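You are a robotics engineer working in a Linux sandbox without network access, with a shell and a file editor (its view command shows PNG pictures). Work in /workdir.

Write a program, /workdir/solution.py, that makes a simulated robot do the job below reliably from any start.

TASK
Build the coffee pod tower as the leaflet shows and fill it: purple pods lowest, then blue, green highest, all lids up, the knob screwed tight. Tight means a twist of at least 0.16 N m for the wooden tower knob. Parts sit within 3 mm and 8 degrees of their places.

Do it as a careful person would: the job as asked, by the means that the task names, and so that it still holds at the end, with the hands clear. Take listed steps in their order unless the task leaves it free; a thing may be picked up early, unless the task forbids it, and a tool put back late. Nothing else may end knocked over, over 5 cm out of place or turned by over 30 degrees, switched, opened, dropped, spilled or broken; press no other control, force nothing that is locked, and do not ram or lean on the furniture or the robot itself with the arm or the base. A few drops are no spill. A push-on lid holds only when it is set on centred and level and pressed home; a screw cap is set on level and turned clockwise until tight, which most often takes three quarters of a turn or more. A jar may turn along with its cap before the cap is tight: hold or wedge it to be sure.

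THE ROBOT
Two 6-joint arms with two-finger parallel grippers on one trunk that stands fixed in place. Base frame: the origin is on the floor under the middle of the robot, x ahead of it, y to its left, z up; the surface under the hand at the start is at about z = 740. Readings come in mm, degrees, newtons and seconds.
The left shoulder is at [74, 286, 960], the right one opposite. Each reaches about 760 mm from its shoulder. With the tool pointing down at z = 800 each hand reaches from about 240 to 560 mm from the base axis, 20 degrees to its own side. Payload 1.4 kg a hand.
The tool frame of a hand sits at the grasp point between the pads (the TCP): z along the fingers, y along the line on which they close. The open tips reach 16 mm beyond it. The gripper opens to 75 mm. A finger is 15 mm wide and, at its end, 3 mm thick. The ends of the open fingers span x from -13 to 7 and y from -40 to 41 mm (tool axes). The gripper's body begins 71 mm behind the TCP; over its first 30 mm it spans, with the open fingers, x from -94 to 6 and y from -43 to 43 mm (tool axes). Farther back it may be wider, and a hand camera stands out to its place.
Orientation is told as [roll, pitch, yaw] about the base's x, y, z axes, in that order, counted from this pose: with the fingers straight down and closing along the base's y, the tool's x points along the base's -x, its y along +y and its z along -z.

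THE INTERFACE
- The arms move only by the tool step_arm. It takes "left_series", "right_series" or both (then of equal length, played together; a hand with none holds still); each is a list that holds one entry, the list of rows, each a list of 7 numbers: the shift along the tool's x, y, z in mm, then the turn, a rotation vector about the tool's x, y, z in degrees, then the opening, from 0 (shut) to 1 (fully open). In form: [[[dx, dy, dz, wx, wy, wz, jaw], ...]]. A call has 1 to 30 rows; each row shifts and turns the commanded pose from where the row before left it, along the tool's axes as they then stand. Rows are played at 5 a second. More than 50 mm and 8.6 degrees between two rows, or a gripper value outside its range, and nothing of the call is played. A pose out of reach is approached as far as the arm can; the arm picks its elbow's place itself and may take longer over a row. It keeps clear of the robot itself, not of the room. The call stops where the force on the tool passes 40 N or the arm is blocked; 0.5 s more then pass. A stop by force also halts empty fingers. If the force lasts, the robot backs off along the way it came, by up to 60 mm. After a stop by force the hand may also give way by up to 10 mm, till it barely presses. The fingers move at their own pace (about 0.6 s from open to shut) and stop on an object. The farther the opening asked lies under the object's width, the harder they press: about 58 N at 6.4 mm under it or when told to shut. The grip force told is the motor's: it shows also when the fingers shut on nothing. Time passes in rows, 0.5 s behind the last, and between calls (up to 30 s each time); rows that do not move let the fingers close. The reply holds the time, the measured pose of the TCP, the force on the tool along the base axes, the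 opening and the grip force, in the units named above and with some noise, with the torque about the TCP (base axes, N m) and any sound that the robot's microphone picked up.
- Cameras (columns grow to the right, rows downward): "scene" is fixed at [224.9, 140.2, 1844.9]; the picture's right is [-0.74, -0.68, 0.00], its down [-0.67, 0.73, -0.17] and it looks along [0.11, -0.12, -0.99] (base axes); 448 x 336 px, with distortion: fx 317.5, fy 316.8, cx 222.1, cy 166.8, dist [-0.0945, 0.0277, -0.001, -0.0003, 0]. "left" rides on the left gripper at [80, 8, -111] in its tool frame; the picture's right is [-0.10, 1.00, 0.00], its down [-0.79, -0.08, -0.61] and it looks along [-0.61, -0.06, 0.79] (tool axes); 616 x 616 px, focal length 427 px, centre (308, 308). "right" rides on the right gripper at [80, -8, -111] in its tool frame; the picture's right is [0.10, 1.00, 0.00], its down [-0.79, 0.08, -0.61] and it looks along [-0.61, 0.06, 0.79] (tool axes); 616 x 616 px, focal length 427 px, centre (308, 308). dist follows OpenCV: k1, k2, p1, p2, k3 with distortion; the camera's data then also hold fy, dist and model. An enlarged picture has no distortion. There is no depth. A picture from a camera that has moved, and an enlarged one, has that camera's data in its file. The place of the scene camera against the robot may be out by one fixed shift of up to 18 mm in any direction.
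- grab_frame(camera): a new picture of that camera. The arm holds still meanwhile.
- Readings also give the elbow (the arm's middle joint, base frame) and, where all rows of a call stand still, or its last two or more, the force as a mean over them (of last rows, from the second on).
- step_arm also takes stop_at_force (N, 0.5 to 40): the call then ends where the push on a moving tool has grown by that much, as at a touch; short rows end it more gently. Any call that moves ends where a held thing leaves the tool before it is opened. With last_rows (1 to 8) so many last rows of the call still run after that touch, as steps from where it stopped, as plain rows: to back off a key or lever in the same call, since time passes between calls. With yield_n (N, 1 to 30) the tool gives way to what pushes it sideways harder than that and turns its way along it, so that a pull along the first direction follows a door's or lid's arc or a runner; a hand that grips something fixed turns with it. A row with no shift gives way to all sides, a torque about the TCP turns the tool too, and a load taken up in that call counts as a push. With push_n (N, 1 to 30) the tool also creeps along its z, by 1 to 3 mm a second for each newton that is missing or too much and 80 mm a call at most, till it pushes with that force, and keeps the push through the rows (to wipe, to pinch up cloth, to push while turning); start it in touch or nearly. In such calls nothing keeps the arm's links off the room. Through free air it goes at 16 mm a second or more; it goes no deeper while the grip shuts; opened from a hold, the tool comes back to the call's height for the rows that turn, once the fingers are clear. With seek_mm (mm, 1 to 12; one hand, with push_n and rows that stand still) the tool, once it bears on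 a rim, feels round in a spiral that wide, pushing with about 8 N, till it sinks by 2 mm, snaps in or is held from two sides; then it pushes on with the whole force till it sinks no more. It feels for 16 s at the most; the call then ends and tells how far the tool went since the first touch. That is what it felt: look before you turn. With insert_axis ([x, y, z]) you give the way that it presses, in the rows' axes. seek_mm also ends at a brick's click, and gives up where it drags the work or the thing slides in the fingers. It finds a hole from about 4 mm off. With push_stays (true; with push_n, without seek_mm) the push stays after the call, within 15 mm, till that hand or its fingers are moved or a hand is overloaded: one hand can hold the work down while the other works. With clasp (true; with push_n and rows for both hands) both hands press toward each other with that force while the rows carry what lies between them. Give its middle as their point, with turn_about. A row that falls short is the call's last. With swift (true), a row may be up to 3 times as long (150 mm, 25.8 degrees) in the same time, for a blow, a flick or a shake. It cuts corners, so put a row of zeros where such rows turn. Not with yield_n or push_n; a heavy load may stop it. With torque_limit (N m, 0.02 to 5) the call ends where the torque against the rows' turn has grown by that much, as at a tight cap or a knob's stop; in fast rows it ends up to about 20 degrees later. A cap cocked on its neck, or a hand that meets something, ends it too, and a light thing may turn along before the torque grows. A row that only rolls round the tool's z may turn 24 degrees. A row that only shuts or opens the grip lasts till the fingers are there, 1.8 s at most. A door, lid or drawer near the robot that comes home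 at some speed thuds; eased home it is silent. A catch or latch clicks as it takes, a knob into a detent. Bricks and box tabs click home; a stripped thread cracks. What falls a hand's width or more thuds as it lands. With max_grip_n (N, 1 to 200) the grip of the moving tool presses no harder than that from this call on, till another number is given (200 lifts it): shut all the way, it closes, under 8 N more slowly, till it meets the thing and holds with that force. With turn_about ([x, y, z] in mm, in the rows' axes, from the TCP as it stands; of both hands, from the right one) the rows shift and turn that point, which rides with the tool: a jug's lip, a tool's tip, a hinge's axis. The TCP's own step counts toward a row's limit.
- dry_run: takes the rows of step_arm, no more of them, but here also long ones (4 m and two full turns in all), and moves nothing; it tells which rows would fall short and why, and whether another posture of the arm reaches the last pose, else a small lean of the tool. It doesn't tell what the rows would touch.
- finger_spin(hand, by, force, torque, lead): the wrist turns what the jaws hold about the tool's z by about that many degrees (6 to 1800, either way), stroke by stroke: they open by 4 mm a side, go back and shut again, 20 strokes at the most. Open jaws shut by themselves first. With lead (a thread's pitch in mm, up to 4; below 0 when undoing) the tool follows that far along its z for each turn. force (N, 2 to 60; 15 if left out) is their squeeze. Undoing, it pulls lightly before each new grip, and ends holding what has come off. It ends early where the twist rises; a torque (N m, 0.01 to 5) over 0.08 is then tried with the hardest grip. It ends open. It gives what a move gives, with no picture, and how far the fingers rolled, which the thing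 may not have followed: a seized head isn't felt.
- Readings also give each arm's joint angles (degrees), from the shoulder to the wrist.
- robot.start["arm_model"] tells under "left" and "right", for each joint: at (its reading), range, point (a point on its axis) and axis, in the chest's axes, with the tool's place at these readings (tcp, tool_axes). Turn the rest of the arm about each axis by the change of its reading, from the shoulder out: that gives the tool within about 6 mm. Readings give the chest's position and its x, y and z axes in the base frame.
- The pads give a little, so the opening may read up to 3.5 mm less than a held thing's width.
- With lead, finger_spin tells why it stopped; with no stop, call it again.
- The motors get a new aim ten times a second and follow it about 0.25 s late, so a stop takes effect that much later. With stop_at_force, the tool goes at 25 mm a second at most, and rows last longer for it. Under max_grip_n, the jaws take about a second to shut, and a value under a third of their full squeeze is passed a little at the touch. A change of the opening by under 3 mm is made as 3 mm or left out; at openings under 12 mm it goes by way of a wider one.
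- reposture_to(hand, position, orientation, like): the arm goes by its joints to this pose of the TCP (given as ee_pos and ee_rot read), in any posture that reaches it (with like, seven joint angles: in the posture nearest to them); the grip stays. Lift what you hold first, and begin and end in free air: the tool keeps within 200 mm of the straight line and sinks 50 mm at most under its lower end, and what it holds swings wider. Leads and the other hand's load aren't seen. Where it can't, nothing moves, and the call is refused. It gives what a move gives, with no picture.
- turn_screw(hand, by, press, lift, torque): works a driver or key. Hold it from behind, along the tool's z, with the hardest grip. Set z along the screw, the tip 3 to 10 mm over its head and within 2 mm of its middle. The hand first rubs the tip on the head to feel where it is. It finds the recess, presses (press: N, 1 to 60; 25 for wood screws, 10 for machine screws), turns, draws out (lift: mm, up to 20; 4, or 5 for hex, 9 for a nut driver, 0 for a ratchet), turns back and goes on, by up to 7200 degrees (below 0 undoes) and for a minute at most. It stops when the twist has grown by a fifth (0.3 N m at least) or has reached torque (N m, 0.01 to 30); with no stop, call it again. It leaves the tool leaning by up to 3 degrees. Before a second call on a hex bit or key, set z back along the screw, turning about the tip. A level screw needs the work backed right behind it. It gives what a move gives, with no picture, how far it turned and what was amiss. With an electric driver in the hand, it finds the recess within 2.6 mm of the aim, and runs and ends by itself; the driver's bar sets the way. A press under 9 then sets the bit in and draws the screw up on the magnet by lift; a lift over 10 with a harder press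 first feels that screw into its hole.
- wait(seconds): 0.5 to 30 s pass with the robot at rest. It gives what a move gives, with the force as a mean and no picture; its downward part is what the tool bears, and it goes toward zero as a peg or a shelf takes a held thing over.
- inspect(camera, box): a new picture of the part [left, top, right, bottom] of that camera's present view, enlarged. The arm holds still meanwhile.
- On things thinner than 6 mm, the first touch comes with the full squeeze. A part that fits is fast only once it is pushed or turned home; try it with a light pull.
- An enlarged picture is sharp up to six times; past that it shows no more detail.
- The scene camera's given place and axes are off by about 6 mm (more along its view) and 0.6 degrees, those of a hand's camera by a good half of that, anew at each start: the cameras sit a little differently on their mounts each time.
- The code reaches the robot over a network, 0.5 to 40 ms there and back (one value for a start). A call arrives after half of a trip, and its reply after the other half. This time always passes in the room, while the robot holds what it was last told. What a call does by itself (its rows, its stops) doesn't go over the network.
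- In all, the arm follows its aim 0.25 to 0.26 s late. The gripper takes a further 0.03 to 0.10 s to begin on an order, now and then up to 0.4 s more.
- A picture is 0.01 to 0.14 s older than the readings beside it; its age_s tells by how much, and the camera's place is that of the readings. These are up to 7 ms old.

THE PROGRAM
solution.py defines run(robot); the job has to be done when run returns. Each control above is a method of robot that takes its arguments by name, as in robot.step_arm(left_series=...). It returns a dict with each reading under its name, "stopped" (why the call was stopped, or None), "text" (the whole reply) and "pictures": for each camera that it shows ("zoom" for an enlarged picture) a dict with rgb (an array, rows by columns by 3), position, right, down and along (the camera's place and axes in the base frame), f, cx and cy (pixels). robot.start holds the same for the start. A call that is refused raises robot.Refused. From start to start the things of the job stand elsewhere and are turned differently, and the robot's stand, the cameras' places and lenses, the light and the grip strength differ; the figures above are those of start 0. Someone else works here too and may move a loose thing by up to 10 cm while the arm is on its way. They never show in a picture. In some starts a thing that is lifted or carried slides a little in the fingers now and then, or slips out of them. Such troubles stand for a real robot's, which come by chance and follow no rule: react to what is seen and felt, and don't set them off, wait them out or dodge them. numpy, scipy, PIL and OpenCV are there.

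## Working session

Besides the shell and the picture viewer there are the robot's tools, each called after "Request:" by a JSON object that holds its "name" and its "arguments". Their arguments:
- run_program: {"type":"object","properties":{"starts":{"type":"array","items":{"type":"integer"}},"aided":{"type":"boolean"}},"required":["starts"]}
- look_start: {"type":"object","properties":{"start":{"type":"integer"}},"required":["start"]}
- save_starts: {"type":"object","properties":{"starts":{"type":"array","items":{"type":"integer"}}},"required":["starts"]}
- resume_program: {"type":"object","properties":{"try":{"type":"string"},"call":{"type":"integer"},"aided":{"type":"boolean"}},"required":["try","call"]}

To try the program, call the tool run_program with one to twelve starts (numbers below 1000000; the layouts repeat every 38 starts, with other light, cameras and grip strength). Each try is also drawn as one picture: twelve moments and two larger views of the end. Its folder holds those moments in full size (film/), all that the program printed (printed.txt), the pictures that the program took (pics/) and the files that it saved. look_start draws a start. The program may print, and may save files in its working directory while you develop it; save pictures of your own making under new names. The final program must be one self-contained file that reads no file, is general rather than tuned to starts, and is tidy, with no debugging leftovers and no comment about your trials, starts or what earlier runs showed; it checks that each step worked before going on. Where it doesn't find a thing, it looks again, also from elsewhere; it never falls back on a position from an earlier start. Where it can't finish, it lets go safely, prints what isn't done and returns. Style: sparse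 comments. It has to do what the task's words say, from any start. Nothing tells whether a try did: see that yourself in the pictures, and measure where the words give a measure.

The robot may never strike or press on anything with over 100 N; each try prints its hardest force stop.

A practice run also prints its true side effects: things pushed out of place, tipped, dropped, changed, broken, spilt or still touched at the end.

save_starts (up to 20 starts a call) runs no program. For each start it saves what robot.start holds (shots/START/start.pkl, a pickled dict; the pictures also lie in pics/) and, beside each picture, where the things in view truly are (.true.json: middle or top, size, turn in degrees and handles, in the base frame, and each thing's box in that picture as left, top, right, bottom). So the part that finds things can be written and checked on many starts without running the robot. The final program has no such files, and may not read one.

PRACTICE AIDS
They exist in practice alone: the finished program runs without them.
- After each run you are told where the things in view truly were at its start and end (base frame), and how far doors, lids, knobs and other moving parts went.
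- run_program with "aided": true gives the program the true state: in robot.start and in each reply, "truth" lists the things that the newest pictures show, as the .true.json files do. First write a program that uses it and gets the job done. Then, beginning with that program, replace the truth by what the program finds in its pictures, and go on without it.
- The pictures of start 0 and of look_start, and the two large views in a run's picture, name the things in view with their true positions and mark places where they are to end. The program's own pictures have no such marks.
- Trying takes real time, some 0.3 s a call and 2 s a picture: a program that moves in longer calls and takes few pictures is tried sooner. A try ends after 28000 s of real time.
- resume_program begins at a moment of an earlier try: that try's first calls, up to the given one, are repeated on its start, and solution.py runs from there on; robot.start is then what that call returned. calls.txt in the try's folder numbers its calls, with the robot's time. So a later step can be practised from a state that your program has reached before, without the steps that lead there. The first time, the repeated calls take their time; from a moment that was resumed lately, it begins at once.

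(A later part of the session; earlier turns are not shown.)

```bash
cd /workdir && cat src/c_plan.py
```

```text
TABLE = 740.
# Outlines as (radius, height) from the bottom up.
SHAPE = {
    'pod': [(18, 0), (20.3, 22), (25.5, 45)],
    'sleeve': [(10, 0), (10, 20), (10, 40)],
    'washer': [(13, 0), (13, 8)],
    'knob': [(11, 0), (15.6, 11), (16.75, 13.8), (17.25, 23), (13.75, 30)],
    'tier': [(74, 0), (74, 13), (11.2, 22)],
    'foot': [(74, 0), (74, 10), (13, 16), (7, 205), (3, 222)],
}


class Thing:
    def __init__(self, kind, p, R=np.eye(3), colour=None):
        self.kind, self.p, self.R, self.colour = kind, np.array(p, float), R, colour
        self.height = SHAPE[kind][-1][1]
        self.radius = max(r for r, _ in SHAPE[kind])

    def __str__(self):
        return f'{self.colour} {self.kind}' if self.colour else self.kind

    def moved(self, p, R=None):
        return Thing(self.kind, p, self.R if R is None else R, self.colour)

    def seen_from(self, p, R):
        return self.moved(R.T @ (self.p - p), R.T @ self.R)

    def set_in(self, p, R):
        return self.moved(p + R @ self.p, R @ self.R)

    def take_pose(self, other):
        self.p, self.R = other.p, other.R

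    def same(self, other):
        return self.kind == other.kind and norm(self.p - other.p) < max(.7 * self.radius, 14)

    def lean(self):
        return deg(np.arccos(np.clip(self.R[2, 2], -1, 1)))

    def point(self, h):
        return self.p + h * self.R[:, 2]

    def skin(self):
        rings = [r * heading(np.linspace(0, 360, int(r / 2) + 6, endpoint=False)) + h * UP for r, h in SHAPE[self.kind]]
        return self.p + np.concatenate(rings) @ self.R.T

    def solids(self):
        """Upright cylinders (x, y, radius, top) that hold the thing."""
        if self.lean() < 12:
            return [(*self.p[:2], r, self.p[2] + h) for r, h in SHAPE[self.kind][1:]]
        middle, skin = self.point(self.height / 2), self.skin()
        return [(*middle[:2], apart(skin, middle).max(), skin[:, 2].max())]


def block(*spans, step=9.):
    """Points over the faces of a box."""
    sides = [np.linspace(a, b, int((b - a) / step) + 2) for a, b in spans]
    points = np.stack(np.meshgrid(*sides, indexing='ij'), -1)
    outer = np.ones(points.shape[:3], bool)
    outer[1:-1, 1:-1, 1:-1] = False
    return points[outer]


def hand_points(opening, side):
    """Points of the fingers and of the rest of the hand, in the tool's axes."""
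    fingers = []
    for z in np.linspace(16, -60, 10):
        back = np.interp(z, [-52, -38, 16], [-95, -60, -5])
        thick = np.interp(z, [-50, 16], [27, 3])
        for x in np.linspace(back, 7, int((7 - back) / 9) + 2):
            fingers += [(x, s * (opening / 2 + y), z) for s in (-1, 1) for y in (0, thick)]
    wide = max(46, opening / 2 + 28)
    body = [block((-95, 8), (-wide, wide), (-86, -64), step=11), block((-95, -16), (-28, 28), (-150, -100), step=22),
            block((8, 70), (4 * side - 8, 4 * side + 8), (-126, -118), step=11),
            block((69, 103), (8 * side - 15, 8 * side + 15), (-138, -104), step=11)]
    return np.array(fingers), np.concatenate(body)


def gap(points, solids, radius=0.):
    """Least distance from each set of points to the cylinders."""
    points = points.astype(np.float32)
    least = np.full(points.shape[:-2], 60.)
    low, high = points.reshape(-1, 3).min(0) - 60 - radius, points.reshape(-1, 3).max(0) + 60 + radius
    for x, y, r, top in np.float32(solids):
        if top > low[2] and low[0] - r < x < high[0] + r and low[1] - r < y < high[1] + r:
            out, over = np.hypot(points[..., 0] - x, points[..., 1] - y) - r, points[..., 2] - top
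            d = np.where((out > 0) & (over > 0), np.hypot(out, over), np.maximum(out, over))
            least = np.minimum(least, d.min(-1) - radius)
    return least


def pose(stance):
    """A stance is the TCP's x, y, z with the tool's yaw and tilt."""
    return stance[..., :3], aim(stance[..., 3], stance[..., 4])


def stances(p, point, yaw, tilt):
    """Stances that bring this point of the tool to p."""
    yaw, tilt = np.broadcast_arrays(np.array(yaw, float), np.array(tilt, float))
    tcp = p - (aim(yaw, tilt) @ np.array(point, float)[..., None])[..., 0]
    return np.concatenate([tcp, yaw[..., None], tilt[..., None]], -1)


def lifted(stance, dz):
    return stance + np.array([0, 0, dz, 0, 0])


class Planner(Arm):
    rear = np.inf

    def __init__(self, robot, name):
        super().__init__(robot, name)
        self.shunned = []

    def stance(self):
        p, R = self.tool(self.goal)
        yaw = bearing(R[:, 1]) - 90
        return np.array([*p, wrap(yaw), deg(np.arctan2(-R[:, 2] @ heading(yaw), -R[2, 2]))])

    def polar(self, s):
        a = bearing(s[..., :3] - self.base)
        return np.stack([a, apart(s, self.base), s[..., 2], wrap(s[..., 3] - a), s[..., 4]], -1)

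    def unpolar(self, c):
        c = np.asarray(c, float)
        xy = self.base[:2] + c[..., 1:2] * heading(c[..., 0])[..., :2]
        return np.concatenate([xy, np.stack([c[..., 2], c[..., 0] + c[..., 3], c[..., 4]], -1)], -1)

    def reach(self, stances):
        with np.errstate(invalid='ignore'):
            return slack(self.solve(*pose(stances)))

    def room(self, stances, solids, opening, moving=False):
        """Clearance of the arm at each stance; on the move also of the load, and from low things that may have been moved."""
        p, R = pose(stances)
        fingers, body = hand_points(opening, self.side)
        if moving and self.load:
            fingers = np.concatenate([fingers, self.load.skin()])
        points = p[..., None, :] + np.concatenate([fingers, body]) @ np.swapaxes(R, -1, -2)
        _, _, joints, W = forward(self.base, np.nan_to_num(inverse(self.base, p, R)))
        elbow, knuckle, wrist = (joints[..., k, :] for k in (1, 2, 3))
        links = [wrist + W @ [x, 0, 10] for x in (0, 30, 58)] + [knuckle + t * (elbow - knuckle) for t in np.arange(0, .9, .12)]
        ground = points[..., 0 if moving else len(fingers):, 2].min(-1) - TABLE - (38 if moving else 14)
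        leaflet = (self.rear + .6 * (points[..., 2] - TABLE) - points[..., 0]).min(-1)
        column = [(*self.base[:2], 80, self.base[2] + 30)]
        return np.min([gap(points, list(solids) + column), gap(np.stack(links, -2), solids, 42.), ground, leaflet], 0)

    def rate(self, options, solids, opening, rise, extra=0.):
        """Cost and index of the best of these stances from which the hand can go straight up by rise."""
        cost = np.full(len(options), np.inf)
        reach = np.minimum(self.reach(options), self.reach(lifted(options, rise)))
        good = reach > 4
        if good.any():
            room = np.min([self.room(lifted(options[good], dz), solids, opening) for dz in np.linspace(0, rise, 3)], 0)
            cost[good] = np.where(room > 3, 20 / np.clip(room, 3, 20), np.inf) + 15 / np.minimum(reach[good], 25)
            _, radius, _, twist, tilt = self.polar(options).T
            cost += extra + np.square((radius - 360) / 150) + np.square(twist / 80) + np.abs(tilt + 10) / 60
            for stance, penalty in self.shunned:
                cost[(apart(options, stance) < 15) & (np.abs(wrap(options[:, 3] - stance[3])) < 25)] += penalty
        return cost.min(), cost.argmin()

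    def viewpoint(self, p, solids, twist=0., tilt=0., distance=190.):
        """A free stance from which the camera sees p, as near as may be to the wishes."""
        twists, tilts, distances = (part.ravel() for part in np.meshgrid(np.arange(-120, 121, 15), np.arange(-40, 21, 10), (170, 200, 240, 290, 350, 420)))
        points = self.lens()[0] + distances[:, None] * [-.34, 0, .94]
        options = stances(p, points, bearing(p - self.base) + twists, tilts)
        order = np.argsort(np.abs(twists - twist) / 30 + np.abs(tilts - tilt) / 10 + np.abs(distances - distance) / 40)
        options = options[order][self.reach(options[order]) > 6]
        for k in range(0, len(options), 25):
            for stance in options[k:k + 25][self.room(options[k:k + 25], solids, self.opening(), True) > 22]:
                return stance
        raise Trouble('no place to look from')

    def length(self, a, b):
        d = a - b
        return norm(np.stack([rad(d[..., 0]) * (a[..., 1] + b[..., 1]) / 2, d[..., 1], d[..., 2], 3 * d[..., 3], 4 * d[..., 4]], -1), axis=-1)

    def between(self, a, b, step):
        return self.unpolar(a + np.linspace(0, 1, int(self.length(a, b) / step) + 2)[:, None] * (b - a))

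    def route(self, start, end, solids):
        """Polar corner points of a short, clear way between two stances."""
        opening = max(self.opening(), 75 * self.jaw)
        ends = np.array([start, end])
        a, b = self.polar(ends)
        near, tight = self.room(ends, solids, opening, True), min(1.5, self.reach(ends).min() - .3)

        def clear(stances):
            need = np.minimum(margin, (near - 1.5 + .2 * norm(stances[:, None, :3] - ends[:, :3], axis=-1)).min(1))
            return (self.reach(stances) > tight) & (self.room(stances, solids, opening, True) > need)

        def free(one, other):
            return all(clear(self.between(one, other, step)).all() for step in (45, 8))

        rungs = [(r, z, keep) for z in (max(a[2], b[2]) + 10, 930, 1000, 1030) for r, keep in ((900, 1), (390, 1), (290, .3))]
        ladder = [[c[0], min(c[1], r), max(c[2], z), c[3] * keep, c[4] * keep] for c in (a, b) for r, z, keep in rungs]
        rng = np.random.default_rng(0)
        t = rng.choice([0, 0, .25, .5, .75, 1, 1], (200, 1))
        vias = a + t * (b - a) + rng.uniform([-20, -200, -30, -40, -25], [20, 50, 220, 40, 10], (200, 5)) * rng.uniform(.2, 1, (200, 1))
        for margin, count, rounds in ((16, 0, 300), (16, 100, 900), (9, 200, 1500)):
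            if free(a, b):
                return [a, b]
            nodes = np.unique(np.concatenate([ladder, vias[:count]]), axis=0)
            nodes = np.concatenate([[a, b], nodes[clear(self.unpolar(nodes))]])
            cost, checked = self.length(nodes[:, None], nodes[None]) + 50, set()
            for _ in range(rounds):
                total, before = dijkstra(cost, indices=0, return_predecessors=True)
                if np.isinf(total[1]):
                    break
                way = [1]
                while way[0] != 0:
                    way.insert(0, before[way[0]])
                for i, j in sorted(zip(way, way[1:]), key=min):
                    if (i, j) not in checked and not free(nodes[i], nodes[j]):
                        cost[i, j] = cost[j, i] = np.inf
                        break
                    checked.add((i, j))
                else:
                    return nodes[way]
        self.shunned.append((end, np.inf))
        raise Trouble('there is no clear way')

    def travel(self, stance, solids, step=32.):
        way = self.route(self.stance(), stance, solids)
        path = []
        for a, b in zip(way, way[1:]):
            q = self.solve(*pose(self.between(a, b, step)[1:]))
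            path += [*q, q[-1]]
        self.lag = np.zeros(6)
        self.play(path)
```

```bash
cd /workdir && cat src/d_see.py
```

```text
AREA = np.array([[130., -580.], [790., 840.]])
HUES = {'purple': 277., 'blue': 211., 'green': 138.}
RISE, FALL, EDGE, RIDGE = range(4)
SEAT, DISC, RING, PRINT = 50., 4., 12.8, 20.35
TIP, POST = TABLE + 222, 9.9
ROUND = heading(np.arange(0, 360, 5))
# Radius and height of the circle by which each kind is spotted.
MARK = {'pod': (PRINT, 45), 'sleeve': (8.75, 40), 'washer': (13, 5), 'knob': (16.5, 21), 'disc': (74, 4), 'ring': (21.3, RING)}
# Circles on which a kind's colour is read, and its range of hue, saturation and value.
PAINT = {
    'pod': ((17, 18, 23), 45, (100, .07, .3), (310, 1, 1)),
    'sleeve': ((8.75,), 40, (0, 0, .45), (360, .42, 1)),
    'washer': ((7, 9, 11), 8, (32, .35, .25), (66, 1, 1)),
    'knob': ((4, 8, 12), 30, (4, .17, .12), (34, .8, .72)),
    'tier': ((28, 40, 52, 64), DISC, (0, 0, 0), (360, .3, .62)),
    'foot': ((28, 40, 52, 64), 9, (0, 0, 0), (360, .3, .62)),
}
# How far a fit may shift (mm) and turn (degrees) a thing that stands on the table.
LOOSE = {
    'pod': (3, 3, .5, 1, 1, .01), 'sleeve': (3, 3, .15, .3, .3, .01), 'washer': (3, 3, .15, .7, .7, .01),
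    'knob': (3, 3, .15, 3, 3, .01), 'tier': (3, 3, .5, .1, .1, 5), 'foot': (3, 3, .3, .05, .05, .01),
}
CLOSE = {kind: (4, 4, 1.2) + spread[3:] for kind, spread in LOOSE.items()}


def seats(tier, h=0.):
    return tier.p + (SEAT * heading(np.arange(45, 360, 90)) + h * UP) @ tier.R.T


def contour(thing, eye):
    """Points, tangents, outward directions and sorts of the edges that show from eye, in the thing's frame."""
    eye = (eye - thing.p) @ thing.R
    parts = []

    def circle(middle, r, count, sort, side=0):
        out = heading(np.arange(count) * 360 / count)
        facing = out @ (eye - middle) / max(eye[2] - middle[2], 1)
        keep = (eye[2] > middle[2] + .15 * apart(eye, middle)) & ((facing > .25) if side > 0 else (facing < -.1) if side else np.ones(count, bool))
        parts.append((middle + r * out[keep], np.cross(UP, out[keep]), out[keep], np.full(keep.sum(), sort)))

    def outline(profile, count, sort):
        skin = np.concatenate([r * ROUND + h * UP for r, h in profile])
        middle = skin.mean(0)
        axes = np.linalg.svd((middle - eye)[None])[2]
        rays = (skin - eye) @ axes.T
        flat = np.float32(rays[:, 1:] / np.abs(rays[:, :1]))
        hull = cv2.convexHull(flat, returnPoints=False)[:, 0]
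        hull = np.append(hull, hull[0])
        run = np.append(0, np.cumsum(norm(np.diff(flat[hull], axis=0), axis=1)))
        t = np.arange(count) * run[-1] / count
        points, ahead, behind = (np.stack([np.interp((t + d) % run[-1], run, c) for c in skin[hull].T], 1) for d in np.array([0, .2, -.2]) * t[1])
        along = (ahead - behind) / norm(ahead - behind, axis=1, keepdims=True)
        parts.append((points, along, (points - middle) / norm(points - middle, axis=1, keepdims=True), np.full(count, sort)))

    top = thing.height * UP
    if thing.kind == 'pod':
        circle(top, PRINT, 64, RIDGE)
        outline([(17.6, .5), (25.5, 44), (25.5, 45)], 40, EDGE)
    elif thing.kind == 'sleeve':
        circle(top, 7.5, 28, RISE)
        circle(top, 10, 28, FALL)
        outline(SHAPE['sleeve'], 36, EDGE)
    elif thing.kind == 'washer':
        outline([(12.1, 0), (13, .9), (13, 7.1), (12.1, 8)], 48, EDGE)
        circle(top, 5, 12, EDGE)
    elif thing.kind == 'knob':
        outline(SHAPE['knob'][1:], 56, EDGE)
        circle(top, SHAPE['knob'][-1][0], 40, EDGE, 1)
    elif thing.kind == 'foot':
        outline([(74, 0), (74, 9)], 90, RISE)
        circle(15 * UP, 13, 32, FALL)
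    else:
        outline([(73.4, 0), (74, .6), (74, DISC - .7), (73.4, DISC - .1)], 72, RISE)
        for seat in SEAT * heading(np.arange(45, 360, 90)) + RING * UP:
            circle(seat, 20, 32, RISE, -1)
            circle(seat, 22.5, 32, FALL, 1)
        circle(21.7 * UP, 11.2, 24, FALL, 1)
    return [np.concatenate(part) for part in zip(*parts)]


def votes(feature, valid, radius, blur, level, ridge=False):
    """How well each pixel is the middle of a circle that is higher inside, or of a bright ring."""
    feature = cv2.GaussianBlur(feature, (0, 0), blur)
    valid = cv2.erode(np.uint8(valid), np.ones((int(3 * blur) * 2 + 1,) * 2, np.uint8)).astype(np.float32)
    gy, gx = np.gradient(feature * blur / level)
    if ridge:
        (gxy, gxx), gyy = np.gradient(gx * blur), np.gradient(gy * blur, axis=0)
    pad, (rows, columns) = int(radius) + 1, feature.shape
    score, count = np.zeros((2, rows + 2 * pad, columns + 2 * pad), np.float32)
    for c, s, _ in np.float32(heading(np.arange(0, 180, 15))):
        if ridge:
            main = gxx * -(c * c) - gxy * (2 * c * s) - gyy * (s * s)
            cross = gxx + gyy + main
        else:
            main, cross = gx * -c - gy * s, gy * c - gx * s
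        vote = valid * main / np.sqrt(1 + main * main + 4 * cross * cross)
        for side in (1, -1):
            x, y = (pad - side * int(round(radius * t)) for t in (c, s))
            score[y:y + rows, x:x + columns] += vote if ridge or side > 0 else -vote
            count[y:y + rows, x:x + columns] += valid
    return (score / np.maximum(count, 16))[pad:-pad, pad:-pad]


class View:
    def __init__(self, arm, picture, things=()):
        self.arm, self.q, self.opening, self.things = arm, arm.joints(), arm.opening(), list(things)
        self.image = cv2.GaussianBlur(picture['rgb'].astype(np.float32), (0, 0), .7)
        self.f, self.c = picture['f'], np.array([picture['cx'], picture['cy']]) - .5
        self.settle()

    def settle(self):
        """Takes over the arm's present calibration."""
        self.p, self.R = self.arm.eye(self.q)
        p, R = self.arm.tool(self.q)
        fingers = hand_points(self.opening, self.arm.side)[0]
        plate = block((-60, 8), (-200, 200), (-66, -60), step=400)
        self.free = np.ones(self.image.shape[:2], np.float32)
        self.free[:2] = self.free[:, :2] = self.free[:, -2:] = 0
        for part in (fingers[fingers[:, 1] > 0], fingers[fingers[:, 1] < 0], plate):
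            self.hide(p + part @ R.T, 3 if self.arm.fitted else 10)
        self.free[int(self.project(p + R @ [8, 0, -60])[1]):] = 0

    def hide(self, points, margin=3):
        if ((points - self.p) @ self.R[:, 2]).min() > 5:
            hull = cv2.convexHull(np.int32(self.project(points)))
            cv2.fillConvexPoly(self.free, hull, 0)
            cv2.polylines(self.free, [hull], True, 0, 2 * margin)

    def project(self, points):
        local = (points - self.p) @ self.R
        return self.f * local[..., :2] / np.maximum(local[..., 2:], 1) + self.c

    def ray(self, uv):
        """Unit direction in the camera's axes."""
        ray = np.append((uv - self.c) / self.f, 1)
        return ray / norm(ray)

    def sample(self, uv, image=None):
        uv = np.float32(uv).reshape(-1, uv.shape[-2], 2)
        return cv2.remap(self.image if image is None else image, uv, None, cv2.INTER_LINEAR)

    def shows(self, points):
        return self.sample(self.project(points), self.free)[0] > .99

    def flat(self, low, high, step):
        """The picture laid onto the level rectangle from low to high, and where that is good."""
        K = np.array([[self.f, 0, self.c[0]], [0, self.f, self.c[1]], [0, 0, 1]])
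        H = K @ self.R.T @ np.array([[step, 0, 0], [0, step, 0], low - self.p]).T
        size = tuple(int(n) for n in (high - low)[:2] / step)
        image, free = (cv2.warpPerspective(layer, H, size, flags=cv2.INTER_LINEAR | cv2.WARP_INVERSE_MAP) for layer in (self.image, self.free))
        x, y = np.ogrid[:size[0], :size[1]]
        ahead = H[2, 0] * x + H[2, 1] * y + H[2, 2] > 0
        near = np.hypot(low[0] + step * x - self.p[0], low[1] + step * y - self.p[1]) < 1.9 * (self.p[2] - low[2])
        return image, (free > .99) & (ahead & near).T

    def spot(self, kind, base=TABLE + 2, near=None, within=120., least=.42):
        """Places at which the round mark of an upright thing of this kind seems to show, the best first."""
        radius, height = MARK[kind]
        step = 2.5 if kind == 'disc' else 1.4 if radius > 12 else 1.
        grid = np.stack(np.meshgrid(*(np.arange(a, b, 20) for a, b in AREA.T), base + height), -1).reshape(-1, 3)
        grid = grid[self.shows(grid) & (apart(grid, self.p) < 1.8 * (self.p[2] - base - height))]
        if near is not None:
            grid = grid[apart(grid, near) < within + radius + 15]
        if not len(grid):
            return []
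        low, high = grid.min(0) - [30, 30, 0], grid.max(0) + 30
        image, valid = self.flat(low, high, step)
        red, green, blue = np.moveaxis(np.log(image + 10), -1, 0)
        if kind in ('pod', 'sleeve', 'ring'):
            score = votes(np.minimum(np.minimum(red, green), blue), valid, radius / step, 1.2, .012, True)
        elif kind == 'washer':
            score = votes(green - blue, valid, radius / step, 1.5, .05)
        else:
            score = votes(-red - green, valid, radius / step, 1.6, .09)
        size = int(radius / step) | 1
        rows, columns = np.nonzero((score > least) & (score == cv2.dilate(score, np.ones((size, size), np.uint8))))
        found = [(score[i, j], at(low + [step * j, step * i, 0], base)) for i, j in zip(rows, columns)]
        return [p for _, p in sorted(found, key=lambda f: -f[0]) if near is None or apart(p, near) < within][:30]

    def covered(self, points, owner):
        """Which of the owner's points lie behind other things."""
        hidden = np.zeros(len(points), bool)
        for thing in self.things:
            if thing.same(owner) or apart(thing.p, owner.p) > thing.radius + owner.radius + apart(owner.p, self.p):
                continue
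            radii, heights = np.transpose(SHAPE[thing.kind])
            h = np.arange(1, thing.height + .1, 3.5)
            local, eye = (points - thing.p) @ thing.R, (self.p - thing.p) @ thing.R
            t = (h - local[:, 2:]) / (eye[2] - local[:, 2:])
            off = np.hypot(*(local[:, k:k + 1] + t * (eye[k] - local[:, k:k + 1]) for k in (0, 1)))
            hidden |= ((t > .01) & (t < 1) & (off < np.interp(h, heights, radii) + 1)).any(1)
        return hidden

    def edges(self, thing, reach):
        """The thing's contour points, and for each the nearest strong edge across it."""
        local, along, out, sort = contour(thing, self.p)
        points = thing.p + local @ thing.R.T
        uv = self.project(points)
        normal = (self.project(points + .1 * along @ thing.R.T) - uv)[:, ::-1] * [1, -1]
        normal /= norm(normal, axis=1, keepdims=True) + 1e-9
        normal *= np.sign(((self.project(points + .1 * out @ thing.R.T) - uv) * normal).sum(1, keepdims=True))
        t = np.arange(-reach - 2.5, reach + 2.51, .5)
        lines = uv[:, None] + t[:, None] * normal[:, None]
        colours, free = self.sample(lines), self.sample(lines, self.free) > .99
        shown = free[:, len(t) // 2 - 4:len(t) // 2 + 5].all(1) & ~self.covered(points, thing)
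        slope, white = colours[:, 7:-3] - colours[:, 3:-7], colours.min(2)
        ridge = 2 * white[:, 5:-5] - white[:, :-10] - white[:, 10:]
        reply = np.choose(sort[:, None], [slope.mean(2), -slope.mean(2), norm(slope, axis=2) / 1.7, ridge]) * free[:, 5:-5]
        t, each = t[5:-5], np.arange(len(uv))
        peaks = np.where((reply[:, 1:-1] >= reply[:, :-2]) & (reply[:, 1:-1] > reply[:, 2:]), reply[:, 1:-1], 0)
        k = (peaks * np.exp(-(t[1:-1] / reach) ** 2)).argmax(1) + 1
        a, b, c = (reply[each, k + d] for d in (-1, 0, 1))
        offset = t[k] + np.clip(.25 * (a - c) / np.minimum(a - 2 * b + c, -1e-6), -.5, .5)
        return points, uv + offset[:, None] * normal, normal, shown, shown & (peaks[each, k - 1] > 4.5), offset, sort

    def fit(self, things, spread, reaches=(5, 3, 2)):
        """The things moved as one onto their edges; spread tells how far they may shift (mm) and turn (degrees)."""
        pivot, moved = things[-1].point(things[-1].height), np.zeros(6)
        weights = np.diag(1 / np.square(np.array(spread, float)))

        def placed():
            R = spin(moved[3:])
            return [thing.moved(pivot + moved[:3] + R @ (thing.p - pivot), R @ thing.R) for thing in things]

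        for reach in reaches:
            points, found, normal, _, good, _, sort = (np.concatenate(part) for part in zip(*(self.edges(thing, reach) for thing in placed())))
            if good.sum() < 8:
                break
            local, found, normal = (points[good] - pivot - moved[:3]) @ spin(moved[3:]), found[good], normal[good]
            trust = np.where(sort[good] == EDGE, 1., 2.5)
            for _ in range(4):
                arms = local @ spin(moved[3:]).T
                points = pivot + moved[:3] + arms
                miss = ((self.project(points) - found) * normal).sum(1)
                seen = (points - self.p) @ self.R
                pull = self.f * np.c_[normal / seen[:, 2:], -(normal * seen[:, :2]).sum(1) / seen[:, 2] ** 2] @ self.R.T
                slopes = np.c_[pull, rad(np.cross(arms, pull))]
                weight = trust / (1 + (miss / (reach / 4)) ** 2)
                moved -= np.linalg.solve(slopes.T @ (slopes * weight[:, None]) + weights, slopes.T @ (weight * miss) + weights @ moved)
        return placed()

    def hue(self, thing):
        """The thing's hue in the picture, or None if its colour doesn't suit its kind."""
        radii, height, low, high = PAINT[thing.kind]
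        points = thing.p + np.concatenate([r * heading(np.arange(0, 360, 15)) + height * UP for r in radii]) @ thing.R.T
        colours = self.sample(self.project(points))[0][self.shows(points) & ~self.covered(points, thing)]
        if len(colours) > 5:
            hsv = cv2.cvtColor(np.median(colours, 0)[None, None] / 255, cv2.COLOR_RGB2HSV)[0, 0]
            if (hsv >= low).all() and (hsv <= high).all():
                return hsv[0]

    def match(self, thing):
        """The share of the thing's contour that is in view, and how well that part agrees with the picture."""
        _, _, _, shown, good, offset, sort = self.edges(thing, 3)
        hit = good & (np.abs(offset) < .9)
        share = np.mean([hit[sort == k].sum() / max(shown[sort == k].sum(), 8) for k in np.unique(sort)])
        return shown.mean(), share * (self.hue(thing) is not None)

    def follow(self, thing, spread, reaches=(7, 4, 2)):
        """The thing where it shows near its expected place, with the share in view and the match."""
        if not self.shows(thing.skin()).any():
            return thing, 0., 0.
        fitted, = self.fit([thing], spread, reaches)
        return fitted, *self.match(fitted)

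    def post(self, foot, low):
        """The level direction across the line of sight, and how far along it the post shows beside its place."""
        across = np.cross(UP, foot.p - self.p) / apart(foot.p, self.p)
        offsets, heights = np.arange(-26, 26.1, .2), np.arange(max(low + 6, TIP - 110), TIP - 33)
        uv = self.project(at(foot.p, 0) + offsets[:, None] * across + heights[:, None, None] * UP)
        strip, free = self.sample(uv), self.sample(uv, self.free) > .99
        free = free[:, 3:] & free[:, :-3]
        edges = (np.sqrt(norm(strip[:, 3:] - strip[:, :-3], axis=2)) * free).sum(0) / np.maximum(free.sum(0), 12)
        offsets, sides = offsets[:-3] + .3, np.abs(across @ foot.R)
        halves = 4.35 * sides.sum() + .6 * sides.max() + np.arange(-.3, .31, .1)
        pairs = np.array([[np.interp(offsets + s * half, offsets, edges, 0, 0) for s in (-1, 1)] for half in halves])
        scores = (pairs.min(1) + .3 * pairs.max(1)).max(0) / 1.3
        if scores.max() < 1.5 * np.median(edges[free.any(0)]):
            raise Trouble('the post does not show')
        return across, offsets[scores.argmax()]

    def guesses(self, kind, base, near, within):
        if kind not in ('tier', 'foot'):
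            return [Thing(kind, p) for p in self.spot(kind, base, near, within)]
        found = []
        for p in self.spot('disc', base, near, within):
            if self.hue(Thing(kind, p)) is not None:
                rings = [ring for ring in self.spot('ring', base, p, 58, .5) if apart(ring, p) > 42]
                if kind == 'tier' and len(rings) > 1:
                    yaw = bearing(heading(4 * bearing(np.array(rings[:4]) - p)).sum(0)) / 4 - 45
                    found.append(Thing(kind, p, turn(2, rad(yaw))))
                elif kind == 'foot' and len(rings) < 2:
                    found.append(Thing(kind, p))
        return found

    def find(self, kind, base=TABLE + 2, near=None, within=120.):
        """The upright things of this kind that clearly show."""
        spread = LOOSE[kind] if self.arm.fitted else (6, 6, 12, 4, 4, 5)
        found = []
        for guess in self.guesses(kind, base, near, within):
            if self.hue(guess) is not None:
                thing, = self.fit([guess], spread)
                seen, share = self.match(thing)
                if seen > .45 and share > .66 and all(apart(thing.p, other.p) > thing.radius for other in found):
                    if kind == 'pod':
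                        thing.colour = min(HUES, key=lambda name: abs(HUES[name] - self.hue(thing)))
                    found.append(thing)
        return found
```

```bash
cd /workdir && cat src/e_map.py
```

```text
STEPS = [name for colour in HUES for name in ('tier', *4 * [f'{colour} pod'], 'sleeve')] + ['washer', 'knob']
PARTS = ['foot'] + STEPS


class Survey:
    """Works out from many pictures both where things stand and how the arms differ from their readings."""

    def __init__(self, arms):
        self.arms, self.views, self.marks = arms, [], []

    def add(self, view):
        """Notes what shows in the view; view.things tells what is expected."""
        found = [thing for kind in SHAPE for thing in view.find(kind)]
        for thing in view.things:
            if not any(thing.same(other) for other in found):
                fitted, seen, share = view.follow(thing, CLOSE[thing.kind])
                if seen > .5 and share > .66:
                    found.append(fitted)
        view.found = [thing.seen_from(view.p, view.R) for thing in found]
        for thing in view.found:
            height = {'tier': RING, 'foot': 12, 'knob': 21}.get(thing.kind, thing.height)
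            for p in seats(thing, RING) if thing.kind == 'tier' else [thing.point(height)]:
                self.marks.append((len(self.views), str(thing), height, p / norm(p)))
        self.views.append(view)

    def review(self):
        """Goes through all the pictures again with the present calibration."""
        views, self.views, self.marks = self.views, [], []
        for view in views:
            self.add(view)

    def rays(self, xs):
        """Origin and direction of each mark's line of sight, with these calibrations."""
        index, _, _, rays = zip(*self.marks)
        p, R = np.zeros((len(self.views), 3)), np.zeros((len(self.views), 3, 3))
        for arm, x in zip(self.arms, xs):
            own = [k for k, view in enumerate(self.views) if view.arm is arm]
            if own:
                p[own], R[own] = arm.eye(np.array([self.views[k].q for k in own]), x)
        return p[list(index)], np.einsum('nij,nj->ni', R[list(index)], np.array(rays))

    def places(self, xs):
        p, d = self.rays(xs)
        z = TABLE + 3 + np.array([mark[2] for mark in self.marks])
        return p + d * ((z - p[:, 2]) / d[:, 2])[:, None]

    def alike(self):
        index, names = (np.array([mark[k] for mark in self.marks]) for k in (0, 1))
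        return (names[:, None] == names) & (index[:, None] != index)

    def sides(self):
        return np.array([self.views[mark[0]].arm.side for mark in self.marks])

    def search(self, pairs, which, values):
        """Tries values for some of the joint offsets, and keeps those with which the pairs of marks agree best."""
        x = np.array([arm.x for arm in self.arms])
        places = self.places(x)
        i, j = np.nonzero(np.triu(self.alike() & pairs & (apart(places[:, None], places[None]) < 130)))
        trials = np.stack(np.meshgrid(*values), -1).reshape(-1, len(values))
        scores = []
        for x[which] in trials:
            places = self.places(x)
            scores.append(np.exp(-(apart(places[i], places[j]) / 10) ** 2).sum() - .02 * np.square(x[which]).sum())
        x[which] = trials[np.argmax(scores)]
        for arm, part in zip(self.arms, x):
            arm.x = part

    def groups(self, within, together):
        """Rows that tell which marks are one and the same point."""
        places = self.places([arm.x for arm in self.arms])
        sides = self.sides()
        near = self.alike() & (apart(places[:, None], places[None]) < within) & (together | (sides[:, None] == sides))
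        rows = []
        while near.any():
            k = near.sum(1).argmax()
            row = near[k] | (np.arange(len(near)) == k)
            near[row], near[:, row] = False, False
            rows.append(row)
        return np.array(rows)

    def adjust(self, within, together=True, sure=False):
        rows = self.groups(within, together)
        group, used = np.nonzero(rows)
        heights = np.array([self.marks[row.argmax()][2] for row in rows])
        levels, doubt = np.full(len(rows), TABLE + 3), np.full(len(rows), 2.)
        prior, spread = np.tile(Arm.PRIOR, 2), np.tile(Arm.SPREAD, 2)
        ranges = norm(self.places([arm.x for arm in self.arms]) - self.rays([arm.x for arm in self.arms])[0], axis=1)[used]
        error = .25 + ranges / 800

        def misses(x):
            p, d = (part[used] for part in self.rays(x.reshape(2, -1)))
            across = np.eye(3) - d[:, :, None] * d[:, None]
            weighed = across / error[:, None, None] ** 2
            A = np.einsum('gn,nij->gij', rows[:, used] & (group == np.arange(len(rows))[:, None]), weighed) + np.outer(UP, UP) / doubt[:, None, None] ** 2
            b = np.zeros((len(rows), 3))
            np.add.at(b, group, np.einsum('nij,nj->ni', weighed, p))
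            points = np.linalg.solve(A, (b + UP * ((levels + heights) / doubt ** 2)[:, None])[..., None])[..., 0]
            return np.einsum('nij,nj->ni', across, points[group] - p), points[:, 2] - heights

        def residuals(x):
            off, bases = misses(x)
            return np.r_[(off / error[:, None]).ravel(), (bases - levels) / doubt, (x - prior) / spread]

        x, plain = np.concatenate([arm.x for arm in self.arms]), error
        for _ in range(4):
            off, bases = misses(x)
            size = norm(off, axis=1) / plain
            error = plain * np.sqrt(1 + (size / max(1.5, 2 * np.median(size))) ** 2)
            if sure:
                levels = np.where(bases > TABLE + 2, TABLE + 4, TABLE)
                doubt = .4 + np.abs(bases - levels) / 2
            x = least_squares(residuals, x, x_scale=spread, max_nfev=3).x
        for arm, part in zip(self.arms, x.reshape(2, -1)):
            arm.x = part

    def calibrate(self):
        if not self.arms[0].fitted:
            sides, wide, narrow = self.sides(), np.arange(-9, 9.1, 1.5), np.arange(-4, 4.1, .5)
            for k, arm in enumerate(self.arms):
                self.search(np.outer(sides == arm.side, sides == arm.side), np.s_[k, 3:6], [(-2.5, 0, 2.5), wide, wide])
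            self.adjust(20, False)
            self.search(sides[:, None] != sides, np.s_[:, 0], [narrow, narrow])
            self.adjust(20)
        self.adjust(12)
        self.adjust(9, sure=True)
        for arm in self.arms:
            arm.fitted = True
        for view in self.views:
            view.settle()

    def things(self):
        """The parts that the newest pictures bear out best."""
        guesses = []
        for view in self.views[::-1]:
            for thing in view.found:
                thing = thing.set_in(view.p, view.R)
                ray = thing.point(thing.height) - view.p
                p = at(view.p + ray * (TABLE + 3 + thing.height - view.p[2]) / ray[2], TABLE + 3)
                if thing.kind == 'foot':
                    p = at(thing.p, TABLE)
                if not any(str(other) == str(thing) and apart(other.p, p) < 14 for other in guesses):
                    guesses.append(Thing(thing.kind, p, turn(2, rad(bearing(thing.R[:, 0]))), thing.colour))
        scores = []
        for thing in guesses:
            shares, places = [], []
            for view in self.views[::-1]:
                view.things = [other for other in guesses if apart(other.p, thing.p) > other.radius + thing.radius]
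                if len(shares) < 5 and apart(view.p, thing.p) < 1.6 * (view.p[2] - TABLE):
                    fitted, seen, share = view.follow(thing, LOOSE[thing.kind])
                    if seen > .5:
                        shares.append(share)
                        if share > .6:
                            places.append(fitted)
            weights = .65 ** np.arange(len(shares))
            scores.append(weights @ shares / (weights.sum() + .3))
            if places:
                thing.take_pose(places[0])
        things = []
        for k in np.argsort(scores)[::-1]:
            thing = guesses[k]
            free = all(apart(thing.p, other.p) > .7 * (thing.radius + other.radius) for other in things)
            if scores[k] > .33 and free and [str(other) for other in things].count(str(thing)) < PARTS.count(str(thing)):
                things.append(thing)
        return things


class Ground:
    """Finds the two square trays by their colours."""
    STEP, HALF, RIM = 4., 173., 8.

    def __init__(self, views, things):
        low, high = at(AREA[0], TABLE + 2), at(AREA[1], TABLE + 2)
        layers = {}
        for view in views:
            for thing in things:
                view.hide(thing.skin() if thing.kind != 'foot' else thing.p + thing.radius * ROUND, 5)
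            image, valid = view.flat(low, high, self.STEP)
            view.settle()
            layers.setdefault(view.arm, []).append(np.ma.array(np.diff(np.log(image + 8)), mask=~np.dstack([valid, valid])))
        left, right = (np.ma.median(np.ma.array(stack), 0) for stack in layers.values())
        right += np.ma.median((left - right).reshape(-1, 2), 0).filled(0)
        tint = np.ma.mean(np.ma.array([left, right]), 0)
        self.points = low + self.STEP * np.stack([*np.indices(tint.shape[:2])[::-1], np.zeros(tint.shape[:2])], -1)
        outside = np.array([apart(self.points, thing.p) - thing.radius for thing in things])
        misses = []
        for kind in ('pod', 'tier', 'foot'):
            around = outside[[thing.kind == kind for thing in things]].min(0)
            misses.append(norm(tint.data - np.ma.median(tint[(around > 4) & (around < 14)], 0).data, axis=2))
        sort = np.where(np.min(misses, 0) < .15, np.argmin(misses, 0), 2)
        known = ~tint.mask[..., 0]
        self.trays = [self.square(np.float32(known * ((sort == k) - .4)), np.median([thing.p for thing in things if thing.kind == kind], 0))
                      for k, kind in enumerate(('pod', 'tier'))]
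        self.front, self.back = (np.min([p[0] for p, _ in self.trays]) + d for d in (-self.HALF, self.HALF))

    def square(self, member, near):
        offsets = self.STEP * np.moveaxis(np.indices((111, 111))[::-1] - 55, 0, -1)
        turns = turn(2, rad(np.arange(-8, 8.1)))[:, :2, :2]
        scores = []
        for R in turns:
            out = np.abs(offsets @ R).max(-1) - self.HALF
            scores.append(cv2.filter2D(member, -1, -np.tanh(out / 3) * np.exp(-(out / 25) ** 2)) * (apart(self.points, near) < 150))
        k, row, column = np.unravel_index(np.argmax(scores), np.shape(scores))
        return self.points[row, column, :2], turns[k]

    def outside(self, p):
        """How far p lies outside the nearer tray."""
        return np.min([np.abs((p[..., :2] - middle) @ R).max(-1) for middle, R in self.trays], 0) - self.HALF

    def level(self, p):
        return TABLE + 4 * (self.outside(p) < 0)

    def rim(self, p):
        return np.abs(self.outside(p) + self.RIM / 2) - self.RIM / 2

    def room(self, p):
        """Radius of the level ground round p, on a tray or between the two."""
        (right, _), (left, _) = self.trays
        between = np.min([p[..., 0] - self.front + 20, self.back - p[..., 0], p[..., 1] - right[1], left[1] - p[..., 1]], 0)
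        return np.where(self.outside(p) < 0, self.rim(p), np.minimum(self.rim(p), between))
```

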